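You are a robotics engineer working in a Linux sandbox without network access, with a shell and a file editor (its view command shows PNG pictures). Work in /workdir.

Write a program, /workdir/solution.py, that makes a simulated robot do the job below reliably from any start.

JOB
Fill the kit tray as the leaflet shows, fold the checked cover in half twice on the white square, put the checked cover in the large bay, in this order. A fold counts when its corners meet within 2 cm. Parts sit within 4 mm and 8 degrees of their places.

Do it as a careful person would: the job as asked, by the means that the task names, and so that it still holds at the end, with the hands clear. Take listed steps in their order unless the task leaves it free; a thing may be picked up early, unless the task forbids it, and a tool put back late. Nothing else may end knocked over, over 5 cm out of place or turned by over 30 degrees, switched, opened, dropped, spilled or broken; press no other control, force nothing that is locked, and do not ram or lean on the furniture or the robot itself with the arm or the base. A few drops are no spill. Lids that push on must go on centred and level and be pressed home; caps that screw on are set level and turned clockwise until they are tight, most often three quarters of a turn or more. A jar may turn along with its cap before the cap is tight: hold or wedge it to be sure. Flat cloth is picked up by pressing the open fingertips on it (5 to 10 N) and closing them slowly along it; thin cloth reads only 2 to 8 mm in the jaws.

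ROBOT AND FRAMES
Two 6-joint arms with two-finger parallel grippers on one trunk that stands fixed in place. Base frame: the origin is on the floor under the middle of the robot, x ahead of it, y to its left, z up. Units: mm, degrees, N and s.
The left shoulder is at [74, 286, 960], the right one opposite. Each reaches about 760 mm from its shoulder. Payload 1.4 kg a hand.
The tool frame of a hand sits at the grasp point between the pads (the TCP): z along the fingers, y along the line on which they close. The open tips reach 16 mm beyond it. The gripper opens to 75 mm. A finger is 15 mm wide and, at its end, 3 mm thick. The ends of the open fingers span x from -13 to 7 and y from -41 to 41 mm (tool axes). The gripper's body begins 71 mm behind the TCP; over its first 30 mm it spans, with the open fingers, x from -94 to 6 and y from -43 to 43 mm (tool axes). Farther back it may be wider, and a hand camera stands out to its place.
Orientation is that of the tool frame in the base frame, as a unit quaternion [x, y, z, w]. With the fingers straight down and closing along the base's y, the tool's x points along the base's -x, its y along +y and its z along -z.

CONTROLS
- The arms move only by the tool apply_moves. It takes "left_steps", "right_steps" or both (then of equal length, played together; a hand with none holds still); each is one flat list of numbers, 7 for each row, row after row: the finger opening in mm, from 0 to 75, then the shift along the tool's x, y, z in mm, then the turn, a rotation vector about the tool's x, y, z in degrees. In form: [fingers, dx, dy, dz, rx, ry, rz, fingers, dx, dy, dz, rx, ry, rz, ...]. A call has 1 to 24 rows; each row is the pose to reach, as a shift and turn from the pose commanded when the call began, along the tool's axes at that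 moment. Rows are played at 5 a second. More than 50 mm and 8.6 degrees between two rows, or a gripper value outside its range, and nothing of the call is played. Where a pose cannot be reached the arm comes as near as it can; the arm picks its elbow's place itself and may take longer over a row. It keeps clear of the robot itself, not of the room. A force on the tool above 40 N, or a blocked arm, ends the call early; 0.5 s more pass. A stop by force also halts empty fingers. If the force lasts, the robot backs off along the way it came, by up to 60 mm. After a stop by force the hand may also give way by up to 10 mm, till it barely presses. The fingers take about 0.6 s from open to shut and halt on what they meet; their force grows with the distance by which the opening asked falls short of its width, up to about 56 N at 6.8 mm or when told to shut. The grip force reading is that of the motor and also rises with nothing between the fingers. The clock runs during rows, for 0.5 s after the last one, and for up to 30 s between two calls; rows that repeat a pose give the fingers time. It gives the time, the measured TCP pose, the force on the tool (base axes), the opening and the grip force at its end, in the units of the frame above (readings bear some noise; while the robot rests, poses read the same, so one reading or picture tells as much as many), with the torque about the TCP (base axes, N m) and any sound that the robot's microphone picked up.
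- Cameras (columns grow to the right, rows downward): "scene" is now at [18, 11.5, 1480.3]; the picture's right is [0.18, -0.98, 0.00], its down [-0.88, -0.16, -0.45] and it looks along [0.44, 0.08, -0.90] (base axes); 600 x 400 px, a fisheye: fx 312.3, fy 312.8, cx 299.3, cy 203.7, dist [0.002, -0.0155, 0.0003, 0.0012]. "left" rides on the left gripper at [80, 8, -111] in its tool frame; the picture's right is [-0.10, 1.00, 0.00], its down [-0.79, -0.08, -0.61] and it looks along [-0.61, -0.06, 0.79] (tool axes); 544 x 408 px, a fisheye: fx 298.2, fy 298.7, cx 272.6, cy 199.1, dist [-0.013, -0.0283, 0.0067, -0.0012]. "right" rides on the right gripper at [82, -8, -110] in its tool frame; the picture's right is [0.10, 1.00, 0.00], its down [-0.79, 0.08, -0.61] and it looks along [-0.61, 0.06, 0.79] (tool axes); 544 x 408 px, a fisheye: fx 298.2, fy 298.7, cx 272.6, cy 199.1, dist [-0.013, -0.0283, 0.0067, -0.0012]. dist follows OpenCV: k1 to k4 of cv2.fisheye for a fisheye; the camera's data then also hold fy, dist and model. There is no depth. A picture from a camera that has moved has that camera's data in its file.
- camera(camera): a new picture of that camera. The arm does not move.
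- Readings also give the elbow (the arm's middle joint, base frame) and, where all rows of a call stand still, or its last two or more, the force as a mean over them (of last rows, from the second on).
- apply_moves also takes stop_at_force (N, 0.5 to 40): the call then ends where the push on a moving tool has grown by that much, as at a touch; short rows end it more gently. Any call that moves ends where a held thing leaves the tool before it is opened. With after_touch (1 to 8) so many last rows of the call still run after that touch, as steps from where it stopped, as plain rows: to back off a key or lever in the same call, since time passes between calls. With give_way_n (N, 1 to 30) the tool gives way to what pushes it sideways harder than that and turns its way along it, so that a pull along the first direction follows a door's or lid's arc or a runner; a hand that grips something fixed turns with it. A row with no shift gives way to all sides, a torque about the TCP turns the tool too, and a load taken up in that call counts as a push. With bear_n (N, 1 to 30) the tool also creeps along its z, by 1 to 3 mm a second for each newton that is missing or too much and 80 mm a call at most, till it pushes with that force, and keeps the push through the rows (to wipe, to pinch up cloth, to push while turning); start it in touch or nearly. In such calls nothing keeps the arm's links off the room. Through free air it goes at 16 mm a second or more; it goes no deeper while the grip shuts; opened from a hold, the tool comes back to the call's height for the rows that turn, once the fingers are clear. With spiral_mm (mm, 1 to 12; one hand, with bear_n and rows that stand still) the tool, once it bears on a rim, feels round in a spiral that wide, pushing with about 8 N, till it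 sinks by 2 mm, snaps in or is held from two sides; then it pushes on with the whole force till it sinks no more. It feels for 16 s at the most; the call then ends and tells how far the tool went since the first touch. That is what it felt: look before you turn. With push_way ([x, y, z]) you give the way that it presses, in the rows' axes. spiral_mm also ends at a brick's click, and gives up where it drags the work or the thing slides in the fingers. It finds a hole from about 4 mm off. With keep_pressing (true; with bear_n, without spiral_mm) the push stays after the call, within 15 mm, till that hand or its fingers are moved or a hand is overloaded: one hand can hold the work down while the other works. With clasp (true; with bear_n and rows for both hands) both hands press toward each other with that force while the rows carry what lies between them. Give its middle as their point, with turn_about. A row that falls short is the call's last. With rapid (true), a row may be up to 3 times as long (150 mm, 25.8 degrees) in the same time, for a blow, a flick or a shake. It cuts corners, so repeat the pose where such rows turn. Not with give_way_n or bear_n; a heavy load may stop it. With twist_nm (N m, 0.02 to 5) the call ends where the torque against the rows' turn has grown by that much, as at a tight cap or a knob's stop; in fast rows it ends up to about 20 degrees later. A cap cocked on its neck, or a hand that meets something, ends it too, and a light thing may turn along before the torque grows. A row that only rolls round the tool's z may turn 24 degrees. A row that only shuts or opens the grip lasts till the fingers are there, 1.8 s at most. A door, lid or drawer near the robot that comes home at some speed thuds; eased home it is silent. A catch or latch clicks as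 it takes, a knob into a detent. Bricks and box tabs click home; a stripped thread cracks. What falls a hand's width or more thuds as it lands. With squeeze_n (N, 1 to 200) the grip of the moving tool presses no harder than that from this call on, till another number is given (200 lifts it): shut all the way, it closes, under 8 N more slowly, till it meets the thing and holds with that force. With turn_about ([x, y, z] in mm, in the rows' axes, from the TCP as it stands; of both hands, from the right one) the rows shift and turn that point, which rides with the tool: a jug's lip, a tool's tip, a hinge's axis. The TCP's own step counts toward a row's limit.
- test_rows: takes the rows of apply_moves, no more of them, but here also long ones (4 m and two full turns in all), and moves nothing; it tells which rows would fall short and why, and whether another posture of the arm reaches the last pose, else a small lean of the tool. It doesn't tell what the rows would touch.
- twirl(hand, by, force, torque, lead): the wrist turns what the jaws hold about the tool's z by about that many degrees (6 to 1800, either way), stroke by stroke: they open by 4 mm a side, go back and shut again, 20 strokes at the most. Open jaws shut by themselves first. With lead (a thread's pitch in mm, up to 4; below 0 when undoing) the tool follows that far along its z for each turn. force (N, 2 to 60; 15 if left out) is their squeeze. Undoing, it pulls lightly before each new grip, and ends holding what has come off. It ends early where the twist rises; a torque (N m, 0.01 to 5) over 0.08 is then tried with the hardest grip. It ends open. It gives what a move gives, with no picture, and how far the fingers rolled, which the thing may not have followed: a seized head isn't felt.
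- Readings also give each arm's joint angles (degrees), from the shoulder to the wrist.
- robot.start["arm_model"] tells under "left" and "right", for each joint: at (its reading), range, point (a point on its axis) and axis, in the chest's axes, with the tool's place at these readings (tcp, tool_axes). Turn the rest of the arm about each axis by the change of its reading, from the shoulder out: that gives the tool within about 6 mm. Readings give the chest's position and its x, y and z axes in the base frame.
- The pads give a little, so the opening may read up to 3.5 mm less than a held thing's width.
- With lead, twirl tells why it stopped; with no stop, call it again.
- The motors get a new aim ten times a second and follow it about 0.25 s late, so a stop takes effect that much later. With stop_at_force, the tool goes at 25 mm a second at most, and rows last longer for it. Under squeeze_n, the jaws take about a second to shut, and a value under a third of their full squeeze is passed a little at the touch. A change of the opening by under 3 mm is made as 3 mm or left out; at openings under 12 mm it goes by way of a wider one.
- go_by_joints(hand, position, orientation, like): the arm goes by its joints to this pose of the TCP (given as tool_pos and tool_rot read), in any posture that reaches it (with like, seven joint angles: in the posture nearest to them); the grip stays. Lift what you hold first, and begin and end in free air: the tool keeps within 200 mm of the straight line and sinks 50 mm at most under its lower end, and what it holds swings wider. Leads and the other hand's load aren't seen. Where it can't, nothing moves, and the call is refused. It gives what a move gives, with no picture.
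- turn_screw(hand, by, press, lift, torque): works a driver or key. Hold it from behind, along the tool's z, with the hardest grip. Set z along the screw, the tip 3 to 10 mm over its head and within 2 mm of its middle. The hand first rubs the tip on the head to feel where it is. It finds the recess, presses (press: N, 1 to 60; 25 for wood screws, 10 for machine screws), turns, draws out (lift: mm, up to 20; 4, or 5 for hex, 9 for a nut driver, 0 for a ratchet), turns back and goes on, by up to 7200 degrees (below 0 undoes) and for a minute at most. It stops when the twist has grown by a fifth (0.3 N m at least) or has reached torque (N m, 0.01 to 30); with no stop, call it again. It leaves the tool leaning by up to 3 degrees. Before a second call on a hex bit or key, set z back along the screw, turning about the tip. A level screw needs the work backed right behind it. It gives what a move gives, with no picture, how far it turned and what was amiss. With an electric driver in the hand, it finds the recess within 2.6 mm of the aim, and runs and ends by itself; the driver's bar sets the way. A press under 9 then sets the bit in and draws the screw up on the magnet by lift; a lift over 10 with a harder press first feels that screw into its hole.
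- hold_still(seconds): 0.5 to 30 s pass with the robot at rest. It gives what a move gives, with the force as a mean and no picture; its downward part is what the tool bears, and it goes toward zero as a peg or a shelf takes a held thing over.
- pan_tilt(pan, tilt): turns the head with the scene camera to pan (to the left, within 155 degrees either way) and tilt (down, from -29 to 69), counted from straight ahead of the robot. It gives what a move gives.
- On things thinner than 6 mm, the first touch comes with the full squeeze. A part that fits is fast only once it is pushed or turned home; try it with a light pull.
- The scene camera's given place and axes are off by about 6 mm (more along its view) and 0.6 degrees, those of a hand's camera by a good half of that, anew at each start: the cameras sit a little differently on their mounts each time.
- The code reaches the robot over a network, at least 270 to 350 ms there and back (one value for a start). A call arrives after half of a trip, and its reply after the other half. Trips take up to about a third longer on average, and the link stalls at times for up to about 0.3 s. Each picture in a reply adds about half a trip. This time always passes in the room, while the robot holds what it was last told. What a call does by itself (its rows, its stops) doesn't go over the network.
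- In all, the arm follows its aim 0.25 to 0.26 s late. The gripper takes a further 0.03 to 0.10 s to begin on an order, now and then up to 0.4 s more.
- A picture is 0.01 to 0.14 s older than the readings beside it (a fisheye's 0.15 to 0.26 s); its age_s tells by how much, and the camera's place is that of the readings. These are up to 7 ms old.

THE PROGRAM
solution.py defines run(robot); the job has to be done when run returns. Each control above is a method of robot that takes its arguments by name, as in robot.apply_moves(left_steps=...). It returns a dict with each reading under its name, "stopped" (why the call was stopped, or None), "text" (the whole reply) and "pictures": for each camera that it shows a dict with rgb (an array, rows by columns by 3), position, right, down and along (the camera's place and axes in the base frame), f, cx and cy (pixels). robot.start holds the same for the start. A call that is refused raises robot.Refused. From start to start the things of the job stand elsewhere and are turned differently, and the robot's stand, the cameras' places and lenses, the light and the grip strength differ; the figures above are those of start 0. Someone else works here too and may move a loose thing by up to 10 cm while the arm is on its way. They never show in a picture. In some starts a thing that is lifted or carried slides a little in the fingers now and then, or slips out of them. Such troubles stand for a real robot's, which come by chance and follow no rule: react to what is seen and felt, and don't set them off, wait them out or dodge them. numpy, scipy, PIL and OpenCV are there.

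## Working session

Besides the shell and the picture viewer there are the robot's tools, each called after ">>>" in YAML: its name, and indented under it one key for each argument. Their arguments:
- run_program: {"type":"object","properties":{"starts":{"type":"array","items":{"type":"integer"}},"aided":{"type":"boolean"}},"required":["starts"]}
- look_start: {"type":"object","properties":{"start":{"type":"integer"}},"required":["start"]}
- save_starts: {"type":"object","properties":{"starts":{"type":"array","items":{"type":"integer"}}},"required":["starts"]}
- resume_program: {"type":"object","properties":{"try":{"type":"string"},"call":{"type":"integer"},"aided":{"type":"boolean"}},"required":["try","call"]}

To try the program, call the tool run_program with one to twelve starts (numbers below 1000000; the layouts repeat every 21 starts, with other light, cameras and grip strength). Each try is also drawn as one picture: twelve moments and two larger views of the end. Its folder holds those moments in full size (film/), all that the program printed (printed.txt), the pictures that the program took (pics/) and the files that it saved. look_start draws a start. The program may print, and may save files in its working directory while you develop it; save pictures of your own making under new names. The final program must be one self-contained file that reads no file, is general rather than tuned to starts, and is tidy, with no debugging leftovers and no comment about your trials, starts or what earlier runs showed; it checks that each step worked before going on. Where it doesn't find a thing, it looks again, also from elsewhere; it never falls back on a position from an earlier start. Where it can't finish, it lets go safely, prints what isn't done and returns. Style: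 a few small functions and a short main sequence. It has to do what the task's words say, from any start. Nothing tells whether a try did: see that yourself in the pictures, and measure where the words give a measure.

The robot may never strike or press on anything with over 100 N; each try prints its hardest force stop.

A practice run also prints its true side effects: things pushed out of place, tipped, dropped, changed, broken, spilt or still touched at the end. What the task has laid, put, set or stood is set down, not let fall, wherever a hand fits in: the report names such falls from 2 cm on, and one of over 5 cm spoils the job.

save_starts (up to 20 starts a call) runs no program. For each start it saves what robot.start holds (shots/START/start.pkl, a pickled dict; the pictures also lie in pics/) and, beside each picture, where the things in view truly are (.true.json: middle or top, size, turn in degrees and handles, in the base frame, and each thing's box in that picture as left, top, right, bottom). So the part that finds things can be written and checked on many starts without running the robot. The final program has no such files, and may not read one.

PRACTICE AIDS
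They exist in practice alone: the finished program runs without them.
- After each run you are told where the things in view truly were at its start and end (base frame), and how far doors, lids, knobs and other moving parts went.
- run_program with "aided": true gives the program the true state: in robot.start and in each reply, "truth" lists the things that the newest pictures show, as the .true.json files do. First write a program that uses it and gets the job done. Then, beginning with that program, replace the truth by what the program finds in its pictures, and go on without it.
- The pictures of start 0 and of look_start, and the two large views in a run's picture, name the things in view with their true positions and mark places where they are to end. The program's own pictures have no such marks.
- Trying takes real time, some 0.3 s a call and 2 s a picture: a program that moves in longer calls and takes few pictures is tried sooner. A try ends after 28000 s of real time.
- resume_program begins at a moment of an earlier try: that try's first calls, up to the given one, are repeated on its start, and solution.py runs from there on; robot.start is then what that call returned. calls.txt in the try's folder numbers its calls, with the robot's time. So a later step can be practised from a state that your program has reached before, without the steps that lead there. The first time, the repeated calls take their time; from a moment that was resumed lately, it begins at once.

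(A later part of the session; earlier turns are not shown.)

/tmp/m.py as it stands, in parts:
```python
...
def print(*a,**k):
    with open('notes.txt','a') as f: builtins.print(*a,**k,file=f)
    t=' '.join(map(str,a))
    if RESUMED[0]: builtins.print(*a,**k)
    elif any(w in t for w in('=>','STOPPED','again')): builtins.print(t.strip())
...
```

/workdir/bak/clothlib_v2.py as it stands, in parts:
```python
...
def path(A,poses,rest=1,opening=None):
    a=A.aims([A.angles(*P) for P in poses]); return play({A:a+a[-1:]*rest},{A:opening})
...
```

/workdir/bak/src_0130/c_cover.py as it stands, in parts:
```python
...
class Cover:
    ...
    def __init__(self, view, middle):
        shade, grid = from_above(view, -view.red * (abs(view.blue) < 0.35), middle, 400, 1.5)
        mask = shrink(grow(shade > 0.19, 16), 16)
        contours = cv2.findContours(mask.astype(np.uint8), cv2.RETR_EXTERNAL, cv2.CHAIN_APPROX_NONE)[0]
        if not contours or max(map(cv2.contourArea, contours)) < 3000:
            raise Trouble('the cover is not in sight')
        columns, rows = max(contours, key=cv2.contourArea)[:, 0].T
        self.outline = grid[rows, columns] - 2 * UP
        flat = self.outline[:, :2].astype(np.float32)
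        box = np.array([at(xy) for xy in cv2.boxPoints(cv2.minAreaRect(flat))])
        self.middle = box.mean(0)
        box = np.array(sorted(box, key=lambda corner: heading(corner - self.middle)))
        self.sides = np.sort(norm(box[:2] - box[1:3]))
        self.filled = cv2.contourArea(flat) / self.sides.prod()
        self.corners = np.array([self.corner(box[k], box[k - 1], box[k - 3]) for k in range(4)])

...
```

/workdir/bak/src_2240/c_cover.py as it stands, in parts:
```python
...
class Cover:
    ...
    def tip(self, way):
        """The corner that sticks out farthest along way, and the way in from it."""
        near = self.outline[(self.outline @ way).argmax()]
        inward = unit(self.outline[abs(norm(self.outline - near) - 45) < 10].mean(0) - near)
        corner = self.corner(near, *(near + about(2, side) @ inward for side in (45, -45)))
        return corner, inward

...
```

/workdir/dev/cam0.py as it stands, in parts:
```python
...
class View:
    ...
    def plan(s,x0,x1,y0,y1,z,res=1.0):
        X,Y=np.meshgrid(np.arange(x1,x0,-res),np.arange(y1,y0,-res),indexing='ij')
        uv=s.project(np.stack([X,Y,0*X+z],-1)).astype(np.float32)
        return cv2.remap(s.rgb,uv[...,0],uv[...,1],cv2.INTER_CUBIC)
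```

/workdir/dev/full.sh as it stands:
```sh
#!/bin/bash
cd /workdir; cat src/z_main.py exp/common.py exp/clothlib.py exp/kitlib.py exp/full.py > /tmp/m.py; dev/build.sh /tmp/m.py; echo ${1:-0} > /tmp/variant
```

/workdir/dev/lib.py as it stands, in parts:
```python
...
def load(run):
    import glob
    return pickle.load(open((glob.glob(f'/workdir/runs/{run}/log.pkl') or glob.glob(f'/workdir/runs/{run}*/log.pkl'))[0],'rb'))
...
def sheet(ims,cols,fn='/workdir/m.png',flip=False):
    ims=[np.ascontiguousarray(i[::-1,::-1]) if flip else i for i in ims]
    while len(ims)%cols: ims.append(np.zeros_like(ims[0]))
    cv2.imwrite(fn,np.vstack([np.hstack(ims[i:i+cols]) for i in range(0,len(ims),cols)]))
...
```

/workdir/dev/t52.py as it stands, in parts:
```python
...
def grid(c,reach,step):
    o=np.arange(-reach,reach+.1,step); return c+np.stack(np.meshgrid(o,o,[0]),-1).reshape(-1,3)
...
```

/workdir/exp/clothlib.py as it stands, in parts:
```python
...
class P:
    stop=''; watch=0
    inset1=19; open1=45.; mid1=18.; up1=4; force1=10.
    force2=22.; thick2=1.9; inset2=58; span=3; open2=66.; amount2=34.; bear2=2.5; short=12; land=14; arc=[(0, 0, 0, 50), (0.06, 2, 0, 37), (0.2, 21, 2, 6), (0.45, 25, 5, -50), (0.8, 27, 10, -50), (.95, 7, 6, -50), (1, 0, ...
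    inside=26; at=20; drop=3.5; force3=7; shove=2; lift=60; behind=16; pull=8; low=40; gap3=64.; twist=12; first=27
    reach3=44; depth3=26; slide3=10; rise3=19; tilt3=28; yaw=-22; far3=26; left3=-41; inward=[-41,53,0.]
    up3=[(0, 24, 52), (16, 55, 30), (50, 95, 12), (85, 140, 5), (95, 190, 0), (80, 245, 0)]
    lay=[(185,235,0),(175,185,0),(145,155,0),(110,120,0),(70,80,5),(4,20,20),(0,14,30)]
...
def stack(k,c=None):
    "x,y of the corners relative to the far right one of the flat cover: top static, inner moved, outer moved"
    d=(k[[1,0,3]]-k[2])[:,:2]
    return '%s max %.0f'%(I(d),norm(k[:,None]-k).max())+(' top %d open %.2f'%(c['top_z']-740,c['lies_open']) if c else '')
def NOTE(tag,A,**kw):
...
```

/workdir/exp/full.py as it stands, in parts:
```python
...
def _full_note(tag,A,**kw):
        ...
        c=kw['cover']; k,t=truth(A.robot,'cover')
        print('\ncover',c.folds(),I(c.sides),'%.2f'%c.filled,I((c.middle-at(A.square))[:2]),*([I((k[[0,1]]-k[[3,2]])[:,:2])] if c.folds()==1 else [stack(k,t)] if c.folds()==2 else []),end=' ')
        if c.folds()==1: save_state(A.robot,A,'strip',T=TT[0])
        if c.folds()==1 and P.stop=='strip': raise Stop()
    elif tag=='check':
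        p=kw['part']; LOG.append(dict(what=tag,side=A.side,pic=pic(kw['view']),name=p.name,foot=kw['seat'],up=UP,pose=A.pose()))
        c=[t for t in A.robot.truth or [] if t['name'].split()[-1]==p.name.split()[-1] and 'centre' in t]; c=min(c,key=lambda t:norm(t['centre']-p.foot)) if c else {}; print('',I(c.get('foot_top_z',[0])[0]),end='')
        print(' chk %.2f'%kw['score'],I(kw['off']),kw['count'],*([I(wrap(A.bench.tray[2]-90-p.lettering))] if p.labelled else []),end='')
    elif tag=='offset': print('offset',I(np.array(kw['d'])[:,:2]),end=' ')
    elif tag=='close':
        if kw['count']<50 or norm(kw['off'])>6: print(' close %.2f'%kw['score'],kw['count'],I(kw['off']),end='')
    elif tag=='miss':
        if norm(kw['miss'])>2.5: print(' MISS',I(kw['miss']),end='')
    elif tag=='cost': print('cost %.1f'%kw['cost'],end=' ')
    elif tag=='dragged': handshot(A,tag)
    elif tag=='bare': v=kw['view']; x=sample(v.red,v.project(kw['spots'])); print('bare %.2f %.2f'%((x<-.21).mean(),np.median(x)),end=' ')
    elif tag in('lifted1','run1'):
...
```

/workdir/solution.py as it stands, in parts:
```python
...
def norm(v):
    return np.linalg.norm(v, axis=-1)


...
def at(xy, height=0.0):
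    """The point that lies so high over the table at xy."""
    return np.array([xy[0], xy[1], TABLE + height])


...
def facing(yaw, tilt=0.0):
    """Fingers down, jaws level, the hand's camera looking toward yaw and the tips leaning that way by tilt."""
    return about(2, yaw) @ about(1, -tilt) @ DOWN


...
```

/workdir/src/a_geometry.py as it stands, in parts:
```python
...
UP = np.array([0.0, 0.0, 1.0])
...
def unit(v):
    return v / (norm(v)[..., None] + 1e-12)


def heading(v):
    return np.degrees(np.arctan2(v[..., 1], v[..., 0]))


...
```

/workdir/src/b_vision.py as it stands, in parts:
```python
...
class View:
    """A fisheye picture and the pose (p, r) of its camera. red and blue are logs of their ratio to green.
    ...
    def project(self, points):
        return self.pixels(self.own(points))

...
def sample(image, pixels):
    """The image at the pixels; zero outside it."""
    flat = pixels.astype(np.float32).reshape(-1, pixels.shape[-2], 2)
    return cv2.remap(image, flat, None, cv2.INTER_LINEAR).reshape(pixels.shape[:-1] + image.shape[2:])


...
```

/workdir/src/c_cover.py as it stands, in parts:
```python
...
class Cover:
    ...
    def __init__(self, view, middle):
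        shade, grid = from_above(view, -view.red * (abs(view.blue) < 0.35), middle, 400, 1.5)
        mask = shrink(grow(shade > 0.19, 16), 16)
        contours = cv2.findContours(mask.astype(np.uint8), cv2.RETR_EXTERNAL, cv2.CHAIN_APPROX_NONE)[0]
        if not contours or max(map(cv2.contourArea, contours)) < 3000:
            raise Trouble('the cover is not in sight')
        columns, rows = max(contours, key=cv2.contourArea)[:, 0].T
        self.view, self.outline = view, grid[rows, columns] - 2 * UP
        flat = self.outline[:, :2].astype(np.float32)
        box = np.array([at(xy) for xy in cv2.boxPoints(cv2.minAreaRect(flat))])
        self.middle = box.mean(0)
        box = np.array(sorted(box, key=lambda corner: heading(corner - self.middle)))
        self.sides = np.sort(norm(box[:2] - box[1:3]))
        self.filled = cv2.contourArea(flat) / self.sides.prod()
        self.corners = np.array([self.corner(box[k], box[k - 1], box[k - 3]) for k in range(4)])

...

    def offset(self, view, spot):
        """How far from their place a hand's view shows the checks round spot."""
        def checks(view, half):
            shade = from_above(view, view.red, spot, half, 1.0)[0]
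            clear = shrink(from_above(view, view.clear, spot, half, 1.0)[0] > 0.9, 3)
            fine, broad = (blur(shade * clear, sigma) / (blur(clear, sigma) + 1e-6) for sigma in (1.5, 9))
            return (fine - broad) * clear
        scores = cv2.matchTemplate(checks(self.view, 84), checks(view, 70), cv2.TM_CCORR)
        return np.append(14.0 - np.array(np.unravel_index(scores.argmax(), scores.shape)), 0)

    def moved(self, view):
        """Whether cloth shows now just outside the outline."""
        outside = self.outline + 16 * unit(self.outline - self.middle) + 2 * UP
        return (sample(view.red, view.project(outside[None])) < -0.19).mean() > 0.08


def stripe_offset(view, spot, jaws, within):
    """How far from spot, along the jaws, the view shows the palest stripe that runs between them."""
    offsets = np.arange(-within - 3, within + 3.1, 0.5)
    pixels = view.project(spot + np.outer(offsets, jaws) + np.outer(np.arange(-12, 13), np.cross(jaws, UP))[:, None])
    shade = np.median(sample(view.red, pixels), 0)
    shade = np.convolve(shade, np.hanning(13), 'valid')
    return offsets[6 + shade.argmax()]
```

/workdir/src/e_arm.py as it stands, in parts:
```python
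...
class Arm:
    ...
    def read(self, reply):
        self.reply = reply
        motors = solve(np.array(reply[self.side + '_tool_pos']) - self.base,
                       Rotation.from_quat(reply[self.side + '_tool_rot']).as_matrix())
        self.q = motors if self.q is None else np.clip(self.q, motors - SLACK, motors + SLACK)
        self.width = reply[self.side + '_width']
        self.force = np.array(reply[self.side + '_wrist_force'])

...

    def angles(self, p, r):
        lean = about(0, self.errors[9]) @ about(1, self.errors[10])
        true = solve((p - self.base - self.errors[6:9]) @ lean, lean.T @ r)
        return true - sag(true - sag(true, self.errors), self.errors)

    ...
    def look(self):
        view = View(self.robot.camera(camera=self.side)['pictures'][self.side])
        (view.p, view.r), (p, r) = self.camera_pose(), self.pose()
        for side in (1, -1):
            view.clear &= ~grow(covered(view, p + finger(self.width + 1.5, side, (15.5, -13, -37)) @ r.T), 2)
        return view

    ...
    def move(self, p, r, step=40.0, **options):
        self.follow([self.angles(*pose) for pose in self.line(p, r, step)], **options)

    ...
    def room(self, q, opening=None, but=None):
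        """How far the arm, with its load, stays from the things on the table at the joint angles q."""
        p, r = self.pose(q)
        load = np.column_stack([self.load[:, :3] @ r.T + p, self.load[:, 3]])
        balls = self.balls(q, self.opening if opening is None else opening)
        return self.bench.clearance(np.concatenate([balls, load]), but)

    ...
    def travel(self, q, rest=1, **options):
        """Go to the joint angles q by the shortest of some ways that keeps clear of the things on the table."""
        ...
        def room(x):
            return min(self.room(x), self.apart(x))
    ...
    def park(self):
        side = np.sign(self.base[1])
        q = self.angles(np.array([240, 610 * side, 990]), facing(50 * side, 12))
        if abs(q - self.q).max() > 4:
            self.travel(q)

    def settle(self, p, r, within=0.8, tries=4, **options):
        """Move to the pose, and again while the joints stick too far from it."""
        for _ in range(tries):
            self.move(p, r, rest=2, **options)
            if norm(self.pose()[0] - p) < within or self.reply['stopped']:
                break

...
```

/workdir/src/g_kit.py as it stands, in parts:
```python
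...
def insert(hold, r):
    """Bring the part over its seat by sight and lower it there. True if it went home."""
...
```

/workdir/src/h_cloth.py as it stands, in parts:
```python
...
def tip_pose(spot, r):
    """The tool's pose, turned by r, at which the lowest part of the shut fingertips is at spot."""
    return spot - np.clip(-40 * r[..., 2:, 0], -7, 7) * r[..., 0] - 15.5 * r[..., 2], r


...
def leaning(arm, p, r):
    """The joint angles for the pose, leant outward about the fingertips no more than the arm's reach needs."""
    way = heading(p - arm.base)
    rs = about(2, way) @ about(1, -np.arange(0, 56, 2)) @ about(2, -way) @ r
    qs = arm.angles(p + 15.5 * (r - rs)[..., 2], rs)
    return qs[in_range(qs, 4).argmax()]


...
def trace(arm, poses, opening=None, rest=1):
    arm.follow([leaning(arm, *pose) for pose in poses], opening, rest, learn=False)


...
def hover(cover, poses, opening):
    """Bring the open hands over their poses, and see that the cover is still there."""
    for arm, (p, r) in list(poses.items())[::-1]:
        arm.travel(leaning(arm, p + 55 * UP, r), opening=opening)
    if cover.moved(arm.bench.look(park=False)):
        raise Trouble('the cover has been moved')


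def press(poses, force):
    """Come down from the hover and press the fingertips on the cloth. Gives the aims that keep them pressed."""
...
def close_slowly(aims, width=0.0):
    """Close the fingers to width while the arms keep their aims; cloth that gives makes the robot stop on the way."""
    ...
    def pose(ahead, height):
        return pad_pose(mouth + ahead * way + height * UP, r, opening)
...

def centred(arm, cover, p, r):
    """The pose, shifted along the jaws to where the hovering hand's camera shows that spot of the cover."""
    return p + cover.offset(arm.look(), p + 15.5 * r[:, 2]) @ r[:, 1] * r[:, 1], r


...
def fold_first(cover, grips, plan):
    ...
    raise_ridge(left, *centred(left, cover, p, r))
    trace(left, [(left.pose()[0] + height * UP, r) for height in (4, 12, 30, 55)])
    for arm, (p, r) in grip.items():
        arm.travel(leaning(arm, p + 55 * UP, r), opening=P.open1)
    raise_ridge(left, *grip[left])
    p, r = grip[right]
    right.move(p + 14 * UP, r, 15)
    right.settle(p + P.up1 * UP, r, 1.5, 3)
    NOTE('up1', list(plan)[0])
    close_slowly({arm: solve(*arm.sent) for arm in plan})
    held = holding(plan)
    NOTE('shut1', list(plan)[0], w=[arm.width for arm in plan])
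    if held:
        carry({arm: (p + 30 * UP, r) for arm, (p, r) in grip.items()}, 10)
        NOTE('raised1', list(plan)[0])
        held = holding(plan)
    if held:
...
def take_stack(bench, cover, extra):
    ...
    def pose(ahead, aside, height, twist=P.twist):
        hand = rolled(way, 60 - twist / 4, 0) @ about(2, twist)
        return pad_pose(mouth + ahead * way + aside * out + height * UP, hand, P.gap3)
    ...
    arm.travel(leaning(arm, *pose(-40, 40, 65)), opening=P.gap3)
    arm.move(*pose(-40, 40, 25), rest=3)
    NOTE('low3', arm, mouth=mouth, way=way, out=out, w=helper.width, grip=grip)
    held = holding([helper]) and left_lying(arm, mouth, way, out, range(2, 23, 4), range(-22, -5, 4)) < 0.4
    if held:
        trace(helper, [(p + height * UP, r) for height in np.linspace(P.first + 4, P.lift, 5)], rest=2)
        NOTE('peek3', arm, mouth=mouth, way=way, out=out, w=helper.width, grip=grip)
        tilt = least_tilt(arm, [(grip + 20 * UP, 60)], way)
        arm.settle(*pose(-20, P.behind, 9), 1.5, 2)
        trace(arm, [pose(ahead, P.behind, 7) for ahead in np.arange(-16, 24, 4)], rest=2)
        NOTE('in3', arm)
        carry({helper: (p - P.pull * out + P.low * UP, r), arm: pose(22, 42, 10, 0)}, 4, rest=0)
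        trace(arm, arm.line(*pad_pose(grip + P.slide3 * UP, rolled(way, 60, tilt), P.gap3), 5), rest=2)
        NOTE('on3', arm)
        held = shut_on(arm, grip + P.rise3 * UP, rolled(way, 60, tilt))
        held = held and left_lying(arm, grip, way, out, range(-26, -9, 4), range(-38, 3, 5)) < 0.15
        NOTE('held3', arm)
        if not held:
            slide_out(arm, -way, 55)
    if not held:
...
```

View /workdir/m.png

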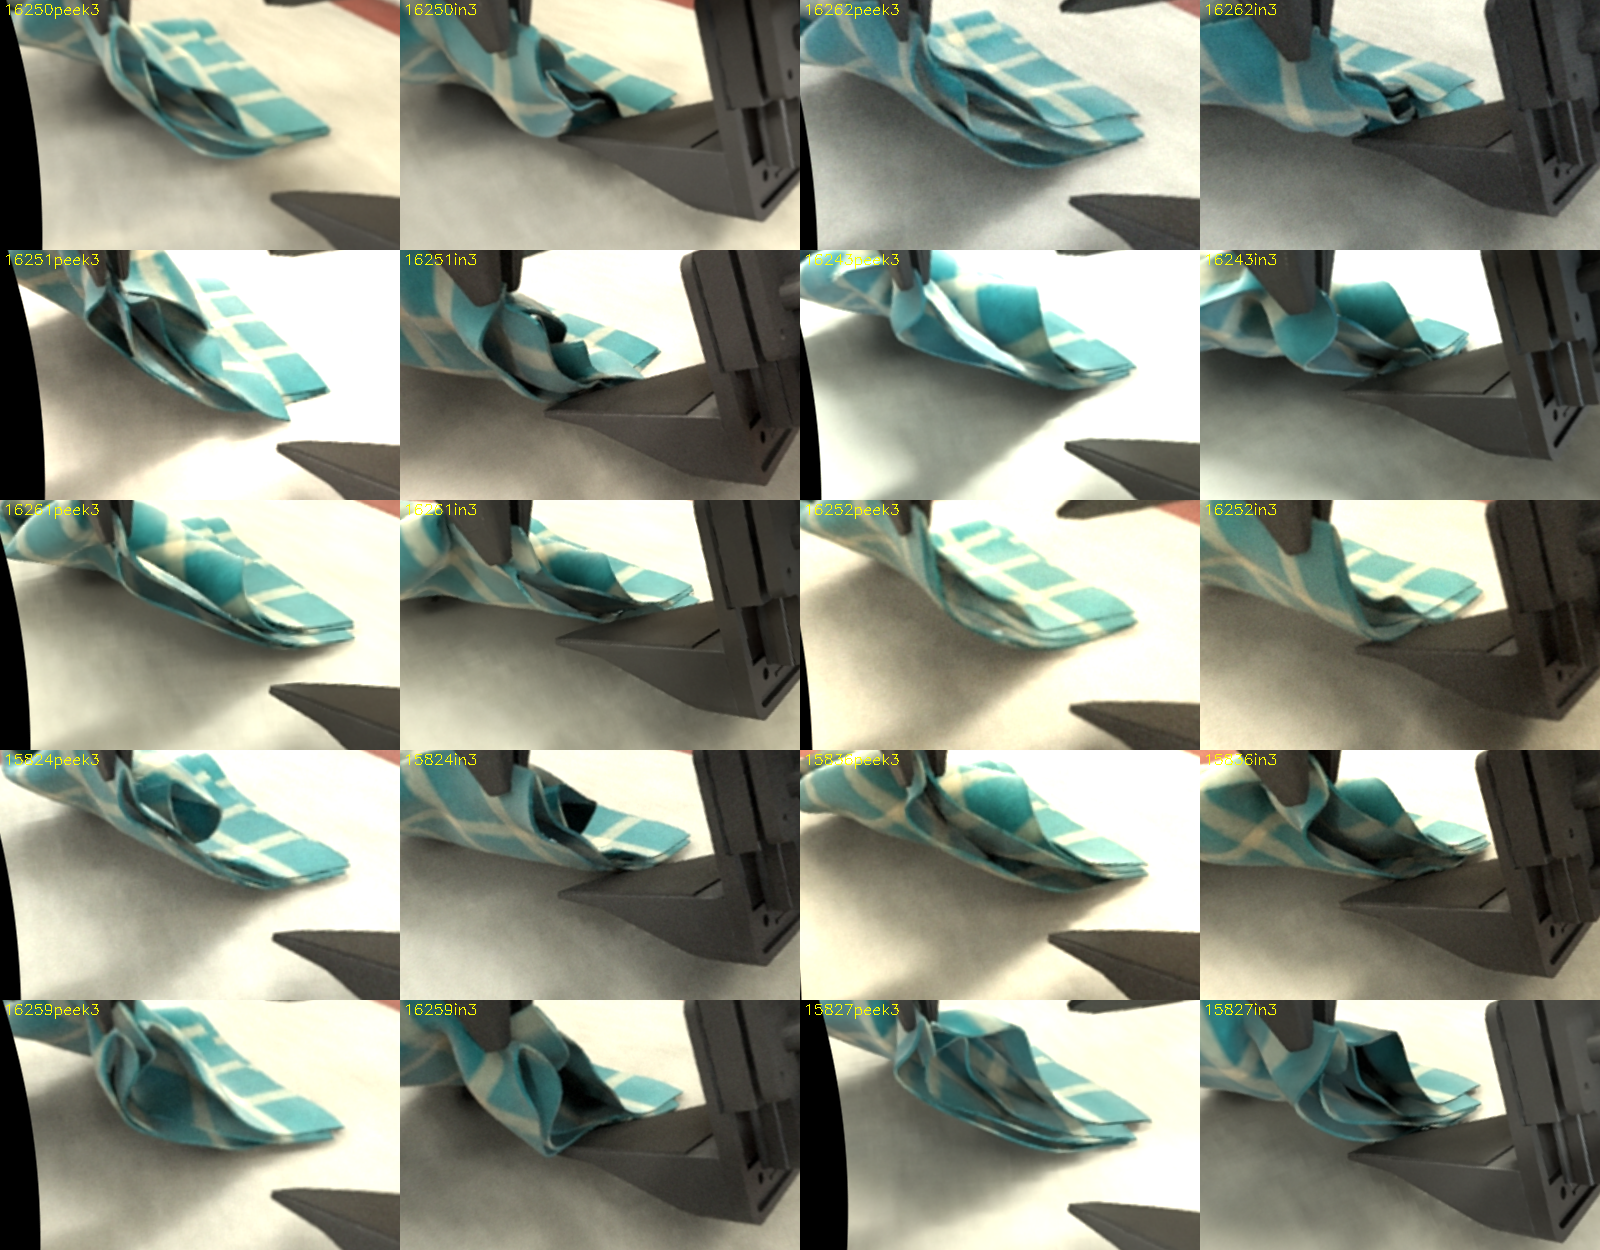

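```bash
cd /workdir; sed -n '166,171p' runs/162_start42/calls.txt | cut -c1-420; sed -n '193,198p' runs/162_start62/calls.txt | cut -c1-420; cat > dev/s22.py <<'E'
import sys; sys.path.insert(0,'/workdir/dev')
from lib import *
I=lambda a: ' '.join('%4d'%x for x in np.round(a))
for d in sorted(glob.glob('runs/158_start*'))+sorted(glob.glob('runs/162_start*')):
  rn=d.split('/')[1]; L=load(rn)
  for i,l in enumerate(L):
    if l.get('what')=='peek3':
      kw=l['kw']; m=L[i+1]
      if m.get('what')!='in3': continue
      print(rn.ljust(12),'mouth',I(kw['mouth'][:2]),'hd %4.0f'%heading(kw['way']),'gap %3.0f %3.0f'%(l['apart'],m['apart']),'F',I(m['force']),'q',I(m['qs'][1]),'roll %.0f'%np.degrees(np.arccos(-m['pose'][1][2,2])))
E
python3 dev/s22.py; sed -n 1,33p src/e_arm.py; sed -n 85,199p src/e_arm.py;  sed -n 244,270p src/e_arm.py
```

```text
166 362.6 s camera
167 365.0 s apply_moves
168 365.3 s camera
169 366.8 s apply_moves
170 370.1 s apply_moves
171 370.4 s camera
193 431.0 s camera
194 433.4 s apply_moves
195 433.8 s camera
196 435.4 s apply_moves
197 438.6 s apply_moves
198 439.0 s camera
158_start24  mouth  327  197 hd   92 gap  41  23 F   -1   -3    2 q   48   60   88  -21   36  -79 roll 57
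158_start25  mouth  344  241 hd   91 gap  44  21 F   -3   -3    2 q   48   70   63   -2   37  -80 roll 58
158_start26  mouth  320   97 hd   84 gap  44  17 F   -1   -2    2 q   44   49  115  -39   32  -75 roll 57
158_start27  mouth  328  112 hd   98 gap  43  19 F   -1   -1    1 q   42   59   89   -6   43  -68 roll 57
158_start28  mouth  323  183 hd   91 gap  44  22 F   -2   -3    1 q   46   63   81  -11   38  -71 roll 58
158_start31  mouth  321  196 hd   89 gap  43  22 F   -1   -2    1 q   49   62   83  -14   31  -78 roll 57
158_start33  mouth  335  243 hd  101 gap  42  17 F   -3   -4    1 q   49   79   45    9   41  -65 roll 57


# ---------------------------------------------------------------- the arms

SLACK = np.array([0.145, 0.055, 0.015, 0.03, 0.06, 0.05])
STIFFNESS = np.array([1.25, 1.25, 1.25, 0.18, 0.18, 0.18])  # N m per degree
# Joint offsets, shoulder shift, shoulder lean, sag and the camera's turn on its mount: as is usual, and how unsure.
USUAL_ERRORS = np.array([0] * 9 + [-0.1, -0.9] + [0.6] * 4 + [0] * 3, float)
ERROR_SPREAD = np.array([1, 1, 1, 3.5, 3.5, 3.5] + [15, 12, 5] + [0.35, 0.5] + [0.2] * 4 + [0.3] * 3)


def sag(q, errors):
    """How far each link truly stands from its motor's angle."""
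    elbow, wrist, p, r = links(q)
    out = unit(wrist * [1, 1, 0])
    hand = p + r @ [-44, 0, -90]
    pitched = about(2, q[..., 0]) @ about(1, q[..., 1:4].sum(-1) - 180)
    arm = hand - wrist + 74 * pitched[..., 2]
    load = np.zeros(q.shape)
    load[..., 1] = dot(0.25 * elbow + 0.4 * wrist + 0.35 * hand, out) / 400
    load[..., 2] = dot(0.55 * wrist + 0.45 * hand - elbow, out) / 300
    load[..., 3] = dot(hand - wrist, out) / 100
    load[..., 4] = (arm[..., 0] * pitched[..., 1, 0] - arm[..., 1] * pitched[..., 0, 0]) / 100
    return errors[:6] + load * [0, *errors[11:15], 0]


def strain(q, force):
    """How far beyond q the soft joints have to be aimed for the fingertips to push with this force."""
    _, _, p, r = links(q + np.degrees(0.001) * np.eye(7, 6))
    tips = p + 15 * r[..., 2]
    return (tips[:6] - tips[6]) @ force / STIFFNESS


    def friction(self, q, way):
        """How far ahead of q each joint has to be aimed to move that way."""
        reach = norm(links(q)[2][:2])
        half = np.array([0.4, 0.42 + 0.00225 * reach, 0.87, 0.82, 0.82, 0.79])
        learnt = np.where(way > 0, self.lag[0], np.where(way < 0, self.lag[1], self.lag.mean(0)))
        return way * (half + SLACK) - [0, 0.15, 0.25, 0, 0, 0] + learnt

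    def aims(self, path):
        """The joint angles to command so that the joints, which stick, follow the path."""
        held, ways = self.q, []
        for q in path:
            ways.append(np.sign(q - held) * (abs(q - held) > 0.12))
            held = np.where(ways[-1] != 0, q, held)
        for order in (1, -1):
            last = np.zeros(6)
            for way in ways[::order]:
                last = way[:] = np.where(way != 0, way, last)
        self.way = ways[-1]
        return [q + self.friction(q, way) for q, way in zip(path, ways)]

    def follow(self, path, opening=None, rest=1, learn=True, **options):
        aims = self.aims(path)
        play({self: aims + aims[-1:] * rest}, {self: opening}, **options)
        if learn:
            miss = np.clip(path[-1] - self.q, -0.8, 0.8)
            self.lag[0] += 0.4 * miss * (self.way > 0)
            self.lag[1] += 0.4 * miss * (self.way < 0)

    def move(self, p, r, step=40.0, **options):
        self.follow([self.angles(*pose) for pose in self.line(p, r, step)], **options)

    def nudge(self, path, opening=None, rest=2):
        """Follow a short path so that the joints which stay, or go on the same way, keep their strain."""
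        aim, step = solve(*self.sent), path[-1] - self.q
        way = np.sign(step) * (abs(step) > 0.06)
        fresh = self.friction(self.q, way) - 0.1 * way
        pull = np.where(way * (aim - self.q - fresh) > -0.3, aim - self.q, fresh)
        ramp = np.linspace(aim, self.q + pull, int(abs(self.q + pull - aim).max() / 0.4) + 2)[1:]
        play({self: [*ramp, *(q + pull for q in path + path[-1:] * rest)]}, {self: opening})

    def shift(self, by, step=2.0):
        p, r = self.pose()
        qs = self.angles(p + np.linspace(0, 1, int(norm(by) / step) + 2)[:, None] * by, r)
        self.nudge(list(qs[1:] - qs[0] + self.q))

    def steer(self, point, goal, within=0.5, tries=3):
        """Bring a point of the tool over or under goal by the wrist alone, which makes the finest steps."""
        for _ in range(tries):
            p, r = self.pose(self.q + np.eye(3, 6, 3) * [1, 1, 1, 1, 1, 0])
            misses = (p + r @ point - goal) * [1, 1, 0.2]
            if norm(misses[2, :2]) < within:
                break
            turns = np.linalg.lstsq((misses[:2] - misses[2]).T, -misses[2], rcond=None)[0]
            self.nudge([self.q + np.pad(np.clip(turns, -3, 3), (3, 1))])

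    def balls(self, q, opening=75.0, true=True):
        """Balls that cover hand and forearm: where they truly are, or where the robot's controller takes them to be."""
        elbow, wrist, p, r = links(q)
        p, r = self.pose(q) if true else (p + self.base, r)
        hand = hand_balls(opening)
        forearm = [(*(self.base + wrist + (elbow - wrist) * k), 45) for k in (0, 0.25, 0.5, 0.75)]
        return np.concatenate([np.column_stack([hand[:, :3] @ r.T + p, hand[:, 3]]), forearm])

    def room(self, q, opening=None, but=None):
        """How far the arm, with its load, stays from the things on the table at the joint angles q."""
        p, r = self.pose(q)
        load = np.column_stack([self.load[:, :3] @ r.T + p, self.load[:, 3]])
        balls = self.balls(q, self.opening if opening is None else opening)
        return self.bench.clearance(np.concatenate([balls, load]), but)

    def apart(self, q):
        """How far the arm stays from the other one at the joint angles q."""
        return min(gap_between(self.balls(q), arm.balls(arm.q)) for arm in self.bench.arms if arm is not self)

    def reaches(self, q, margin=3.0):
        """Whether the joints can take these angles, clear of the robot's own body."""
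        if not in_range(q, margin):
            return False
        x, y, z, radii = self.balls(q, true=False).T
        ledge = np.max([x - 172, z - 862, abs(y) - 465], 0)
        shoulder = np.maximum(np.hypot(x - 60, abs(y) - 300) - 60, z - 1080)
        return bool((np.minimum(ledge, shoulder) > radii).all())

    def raised(self, q):
        """The same hand, higher up and not far out."""
        p, r = self.pose(q)
        out = (p - self.base) * [1, 1, 0]
        p = self.base + unit(out) * np.clip(norm(out), 300, 400) + UP * (max(p[2], TABLE + 190) - self.base[2])
        return np.clip(self.angles(p, r), LOWEST + 5, HIGHEST - 5)

    def travel(self, q, rest=1, **options):
        """Go to the joint angles q by the shortest of some ways that keeps clear of the things on the table."""
        if self.unsure:
            self.reset_aim()
        up, over = self.raised(self.q), self.raised(q)

        def room(x):
            return min(self.room(x), self.apart(x))
        wanted = min(30, room(self.q) - 2, room(q) - 2)
        ways = []
        for stops in ([q], [over, q], [up, q], [up, over, q]):
            path = [self.q]
            for stop in stops:
                path += list(np.linspace(path[-1], stop, int(abs(stop - path[-1]).max() / 4) + 2)[1:])
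            ways.append((min(room(x) - 20 * (not self.reaches(x, -3)) for x in path[1:]), path[1:]))
            if ways[-1][0] >= wanted:
                break
        self.follow(max(ways, key=lambda way: way[0])[1], rest=rest, **options)

    def park(self):
        side = np.sign(self.base[1])
        q = self.angles(np.array([240, 610 * side, 990]), facing(50 * side, 12))
        if abs(q - self.q).max() > 4:
            self.travel(q)

        reply = arms[0].robot.apply_moves(**steps, **options)
        for arm in arms:
            arm.read(reply)
            if reply['stopped']:
                arm.sent, arm.unsure = links(arm.q)[2:], True
            elif arm.side + ' hand out of reach' in reply['text']:
                arm.reset_aim()
        if reply['stopped']:
            break
    return replyTraceback (most recent call last):
  File "/workdir/dev/s22.py", line 8, in <module>
    kw=l['kw']; m=L[i+1]
                  ~^^^^^
IndexError: list index out of range
```

```bash
cd /workdir; sed -i 's/m=L\[i+1\]/m=L[min(i+1,len(L)-1)]/' dev/s22.py; python3 dev/s22.py | tail -22; python3 - <<'E'
import sys; sys.path.insert(0,'/workdir/dev')
from lib import *
for rn in('162_start42','162_start62','162_start53'):
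  L=load(rn)
  print(rn,[ (l.get('what'),{k:v for k,v in l.items() if k not in('pic','truth')}) for l in L if l.get('what') not in('cover','pressed1','tent1','up1','shut1','raised1','tent2','pre2','shut2','pulled','over','pinch3','low3','peek3','in3','on3','held3','shut3','hang3','top3','mid3','laid3','ready','end')][:3])
E
grep -n "class Spy" -A25 exp/common.py
```

```text
158_start31  mouth  321  196 hd   89 gap  43  22 F   -1   -2    1 q   49   62   83  -14   31  -78 roll 57
158_start33  mouth  335  243 hd  101 gap  42  17 F   -3   -4    1 q   49   79   45    9   41  -65 roll 57
158_start35  mouth  327  192 hd   94 gap  43  23 F   -2   -3    2 q   47   62   82  -15   38  -70 roll 57
158_start36  mouth  321  190 hd   91 gap  30  14 F   -1   -2    3 q   48   60   89  -19   37  -78 roll 58
158_start37  mouth  324  152 hd   89 gap  42  20 F   -1   -2    1 q   44   56   98  -23   37  -71 roll 58
158_start39  mouth  326  132 hd   91 gap  40  20 F   -2   -2    1 q   43   59   91  -12   37  -69 roll 57
162_start42  mouth  341   96 hd   99 gap  43  17 F   -1   -2    1 q   39   55   96  -13   48  -58 roll 57
162_start43  mouth  318  135 hd   86 gap  42  20 F   -1   -2    1 q   46   53  104  -33   34  -78 roll 58
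162_start44  mouth  335  243 hd   88 gap  48  19 F   -2   -3    1 q   51   67   72  -14   31  -82 roll 57
162_start47  mouth  352   79 hd   99 gap  44  18 F   -1   -3    2 q   39   55   95  -13   47  -55 roll 57
162_start50  mouth  347  185 hd   92 gap  42  22 F   -2   -3    1 q   45   65   77  -10   38  -76 roll 58
162_start50  mouth  370  186 hd  107 gap  46  18 F   -3   -3    1 q   43   80   39   24   49  -58 roll 57
162_start50  mouth  373  183 hd  119 gap  19  11 F   -4   -3    0 q   43   88   27   27   57  -44 roll 64
162_start50  mouth  375  185 hd  129 gap  31   0 F    2   -8    1 q   41   89   28   28   65  -28 roll 69
162_start51  mouth  339   86 hd   93 gap  45  17 F   -1   -1    1 q   37   55  100  -15   47  -62 roll 57
162_start52  mouth  331  187 hd   90 gap  41  22 F   -1   -1    1 q   47   64   79  -10   33  -75 roll 57
162_start53  mouth  276  188 hd   89 gap  46  23 F   -2   -2    2 q   52   58   93  -20   30  -82 roll 56
162_start53  mouth  304  192 hd  102 gap  52  18 F   -2   -4    2 q   49   67   68    2   43  -68 roll 58
162_start59  mouth  321   91 hd   91 gap  41  18 F   -2   -1    1 q   40   51  108  -26   42  -67 roll 57
162_start61  mouth  321  191 hd   87 gap  43  24 F   -2   -1    1 q   49   59   89  -23   31  -83 roll 57
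162_start62  mouth  336  137 hd   92 gap  43  22 F   -2   -2    2 q   42   58   90  -13   39  -71 roll 57
162_start62  mouth  340  124 hd  103 gap  42  17 F   -2   -2    1 q   41   62   79    4   47  -58 roll 57
162_start42 []
162_start62 []
162_start53 []
25:class Spy:
26-    def __init__(s,robot): s.robot=robot; s.start=robot.start; s.Refused=robot.Refused; s.n=0
27-    def __getattr__(s,name):
28-        f=getattr(s.robot,name)
29-        def call(**kw):
30-            import inspect
31-            s.n+=1; r=f(**kw); t=r.get('text','')
32-            if name=='camera': s.truth=r.get('truth')
33-            if 'held thing' in (r.get('stopped') or '') and BENCH[0] and any(len(A.load) for A in BENCH[0].arms): print(' LEFT',s.n,end='')
34-            if name!='test_rows' and ('reach' in t or (r.get('stopped') and 'held thing' not in r['stopped']) or 'sound' in t):
35-                print('##',s.n,'>'.join(x.function for x in inspect.stack()[1:6][::-1]),(r.get('stopped') or '')[:90],[l[-110:] for l in t.split('\n') if 'reach' in l or 'sound' in l])
36-            return r
37-        return call
38-def save_state(robot,bench,name,**extra):
39-    robot.hold_still(seconds=.5)
40-    S=dict(bench={k:v for k,v in bench.__dict__.items() if k not in('robot','arms','parts','view')},parts=[(p.foot,p.up,p.lettering) for p in bench.parts],seated=[p.seated for p in bench.parts],arms=[{k:v for k,v in A.__dict__.items() if k not in('robot','bench','reply')} for A in bench.arms],extra=extra)
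41-    pickle.dump(S,open(f'state_{name}.pkl','wb')); print(' [%s@%d]'%(name,robot.n),end='')
42-def load_state(robot,run,name):
43-    S=pickle.load(open(f'/workdir/runs/{run}/state_{name}.pkl','rb'))
44-    bench=Bench(robot); bench.__dict__.update(S['bench']); bench.parts=kit()
45-    for p,v in zip(bench.parts,S.get('parts',[])): p.foot,p.up,p.lettering=v
46-    for p,v in zip(bench.parts,S.get('seated',[])): p.seated=v
47-    for d in S['arms']:
48-        A=Arm.__new__(Arm); A.unsure=True; A.__dict__.update(d); A.robot,A.bench=robot,bench; A.read(robot.start); bench.arms.append(A)
49-    if 'T' in S['extra']: SHIFT[0]=(bench.tray-S['extra']['T'])*[1,1,0]
50-    return bench,S['extra']
```

```bash
cd /workdir; cat > dev/s23.py <<'E'
import sys; sys.path.insert(0,'/workdir/dev')
from lib import *
ims=[]
for rn in sys.argv[1].split(','):
  L=load(rn)
  for l in L:
    if l.get('what') in('tent2','pre2','shut2','pulled'):
      v=View(l['pic']); v.p,v.r=l['campose']; p,r=l['pose']
      if l['what']=='tent2': kw=l['kw']
      c=kw['mouth']+10*UP if l['what']!='pulled' else p+15*r[:,2]
      z=unit(c-v.p); x=unit(np.cross(z,UP)); y=np.cross(z,x); g=np.stack(np.meshgrid(np.arange(-80,80,.65),np.arange(-55,55,.65)),-1)
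      im=sample(v.rgb,v.project(c+g[...,:1]*x+g[...,1:]*y))[...,::-1]; im=np.ascontiguousarray(np.clip(im*1.15,0,255).astype(np.uint8))
      cv2.putText(im,rn[:3]+' '+rn[9:]+l['what'],(3,14),0,.5,(0,255,255),1); ims.append(im)
  while len(ims)%4: ims.append(ims[0]*0)
sheet(ims,8)
E
python3 dev/s23.py 162_start60,162_start47,162_start62,162_start59,162_start43,162_start52,162_start50,162_start61,162_start44,158_start27; for s in 60 47 62 59 43 52 50 61 44; do head -1 runs/162_start$s/notes.txt; done
```

```text
{'open2': 66.0, 'amount2': 34.0}
{'open2': 56.0, 'amount2': 28.0, 'inset2': 56}
{'open2': 66.0, 'amount2': 34.0}
{'open2': 56.0, 'amount2': 28.0, 'inset2': 56}
{'open2': 56.0, 'amount2': 28.0, 'inset2': 56}
{'open2': 66.0, 'amount2': 34.0}
{'open2': 66.0, 'amount2': 34.0}
{'open2': 56.0, 'amount2': 28.0, 'inset2': 56}
{'open2': 66.0, 'amount2': 34.0}
```

View /workdir/m.png

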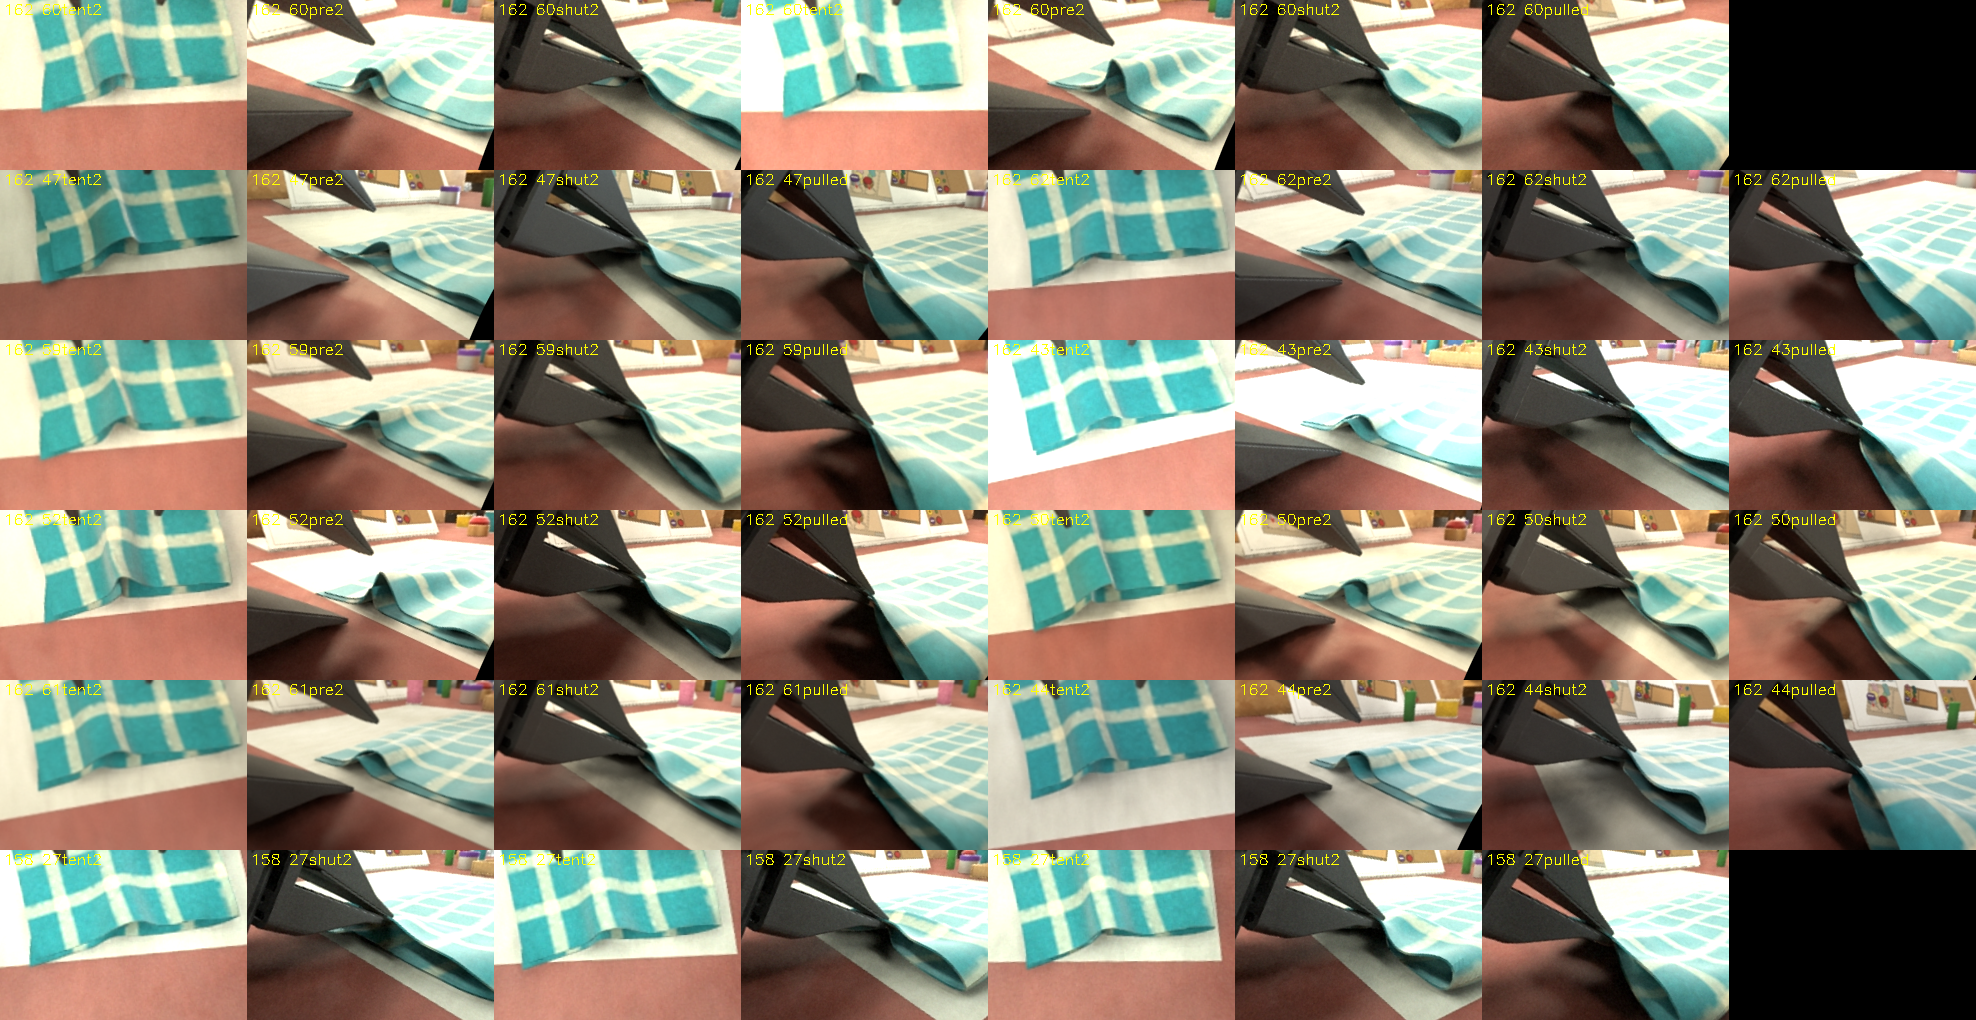

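```bash
cd /workdir; cp -r src bak/src_0725; cp exp/clothlib.py bak/clothlib_0725.py; python3 - <<'E'
import re
s=open('src/c_cover.py').read()
a=s.index('    def offset(self'); b=s.index('    def moved(self')
s=s[:a]+s[b:]
s=s.replace("self.view, self.outline = view, grid[rows, columns] - 2 * UP","self.outline = grid[rows, columns] - 2 * UP")
s=s[:s.index('\n\ndef stripe_offset')]
open('src/c_cover.py','w').write(s)
s=open('src/h_cloth.py').read()
a=s.index('def centred('); b=s.index("    NOTE('up1'")
s=s[:a]+'''def to_stripe(arm, spot, within=17):
    """The shift along the jaws from spot to the cover's nearest pale stripe, as the hand's camera shows it."""
    view, jaws, offsets = arm.look(), unit(arm.pose()[1][:, 1] * [1, 1, 0]), np.arange(-within - 3, within + 3.1, 0.5)
    pixels = view.project(spot + np.outer(offsets, jaws) + np.outer(range(-12, 13), np.cross(jaws, UP))[:, None])
    pale = np.convolve(np.median(sample(view.red, pixels), 0), np.hanning(13), 'valid')
    NOTE('stripe', arm, off=offsets[6 + pale.argmax()])
    return offsets[6 + pale.argmax()] * jaws


def raise_ridge(arm, p, r):
    """Press the open fingertips on both sides of the middle stripe, push up a low ridge between them and ease off.

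    Gives the pose at which the ridge runs between the fingertips."""
    p = p + to_stripe(arm, p + 15.5 * r[:, 2])
    for count in range(3):
        aims = press({arm: (p, r)}, P.force1)
        off = to_stripe(arm, at(arm.tip()))
        if norm(off) < 2.7 or count == 2:
            break
        trace(arm, [(p + height * UP, r) for height in (3, 8, 14)])
        p = p + off
    NOTE('pressed1', arm)
    close_slowly(aims, P.mid1)
    NOTE('tent1', arm)
    p = p + (arm.pose()[0] - p) * [1, 1, 0]
    arm.move(p + P.up1 * UP, r, 2, rest=2, learn=False)
    return p, r


def straddle(arm, p, r):
    """Bring the open fingertips down on both sides of a ridge. Gives the pose at which it runs between them."""
    arm.move(p + 14 * UP, r, 15)
    arm.settle(p + P.up1 * UP, r, 1.5, 3)
    off = to_stripe(arm, at(arm.tip(), 10), 10)
    if 2.7 < norm(off) < 9.8:
        p = p + off
        arm.settle(p + P.up1 * UP, r, 1.5, 2)
    return p, r


def fold_first(cover, grips, plan):
    """The left hand, which can stand upright at both grips, raises the ridges; both hands take them up."""
    grip, lifted, start, *run = [dict(zip(plan, poses)) for poses in zip(*plan.values())]
    left, right = plan
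    p, r = grip[right]
    hover(cover, {right: (p, r)}, P.open1)
    grip[right] = p + to_stripe(right, p + 15.5 * r[:, 2]), r
    right.park()
    poses = [tip_pose(grips[1], facing(heading(grips[1] - grips[0]), tilt)) for tilt in range(0, 21, 4)]
    p, r = next((pose for pose in poses if left.room(left.angles(pose[0] + 4 * UP, pose[1])) > 1), poses[-1])
    hover(cover, {left: (p, r)}, P.open1)
    p, r = raise_ridge(left, p, r)
    trace(left, [(p + height * UP, r) for height in (8, 16, 34, 59)])
    for arm, (p, r) in grip.items():
        arm.travel(leaning(arm, p + 55 * UP, r), opening=P.open1, rest=3)
    grip = {left: raise_ridge(left, *grip[left]), right: straddle(right, *grip[right])}
'''+s[b:]
s=s.replace('''        arm.settle(*pose(-20, P.behind, 9), 1.5, 2)
        trace(arm, [pose(ahead, P.behind, 7) for ahead in np.arange(-16, 24, 4)], rest=2)
''','''        arm.move(*pose(-26, P.behind, 14), 7)
        arm.settle(*pose(-22, P.behind, 8), 1.5, 2)
        trace(arm, [pose(-22, P.behind, 3)] + [pose(ahead, P.behind, P.z3) for ahead in np.arange(-20, P.in3 + 1, 4)], rest=2)
''').replace("arm: pose(22, 42, 10, 0)","arm: pose(P.in3 + 2, 42, P.z4, 0)")
s=s.replace("arm.pose()[0] + 15.5","XXX")
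open('src/h_cloth.py','w').write(s)
s=open('src/e_arm.py').read()
s=s.replace("    def angles(self, p, r):",'''    def tip(self):
        p, r = self.pose()
        return p + 15.5 * r[:, 2]

    def angles(self, p, r):''')
open('src/e_arm.py','w').write(s)
s=open('exp/clothlib.py').read()
s=s.replace("inset2=58; span=3; open2=66.; amount2=34.; bear2=2.5; short=12","inset2=57; span=8; open2=58.; amount2=29.; bear2=2.5; short=8").replace("behind=16;","behind=7; z3=0; z4=5; in3=24;").replace("slide3=10","slide3=7")
open('exp/clothlib.py','w').write(s)
s=open('exp/full.py').read()
s=s.replace("    elif tag=='offset':","    elif tag=='stripe': print(A.side[0]+'%.1f'%kw['off'],end=' ')\n    elif tag=='offset':")
open('exp/full.py','w').write(s)
E
grep -n "XXX" src/*.py; grep -n "^def at" -A4 src/*.py; grep -n "cover.view\|\.offset(" src/*.py; echo "[dict(), dict(behind=0,z3=2,z4=7)]" > /tmp/variants; dev/full.sh; python3 -m pyflakes solution.py 2>&1 | head
```

```text
src/a_geometry.py:62:def at(xy, height=0.0):
src/a_geometry.py-63-    """The point that lies so high over the table at xy."""
src/a_geometry.py-64-    return np.array([xy[0], xy[1], TABLE + height])
src/a_geometry.py-65-
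src/a_geometry.py-66-
2108 solution.py
python3.13: No module named pyflakes
```

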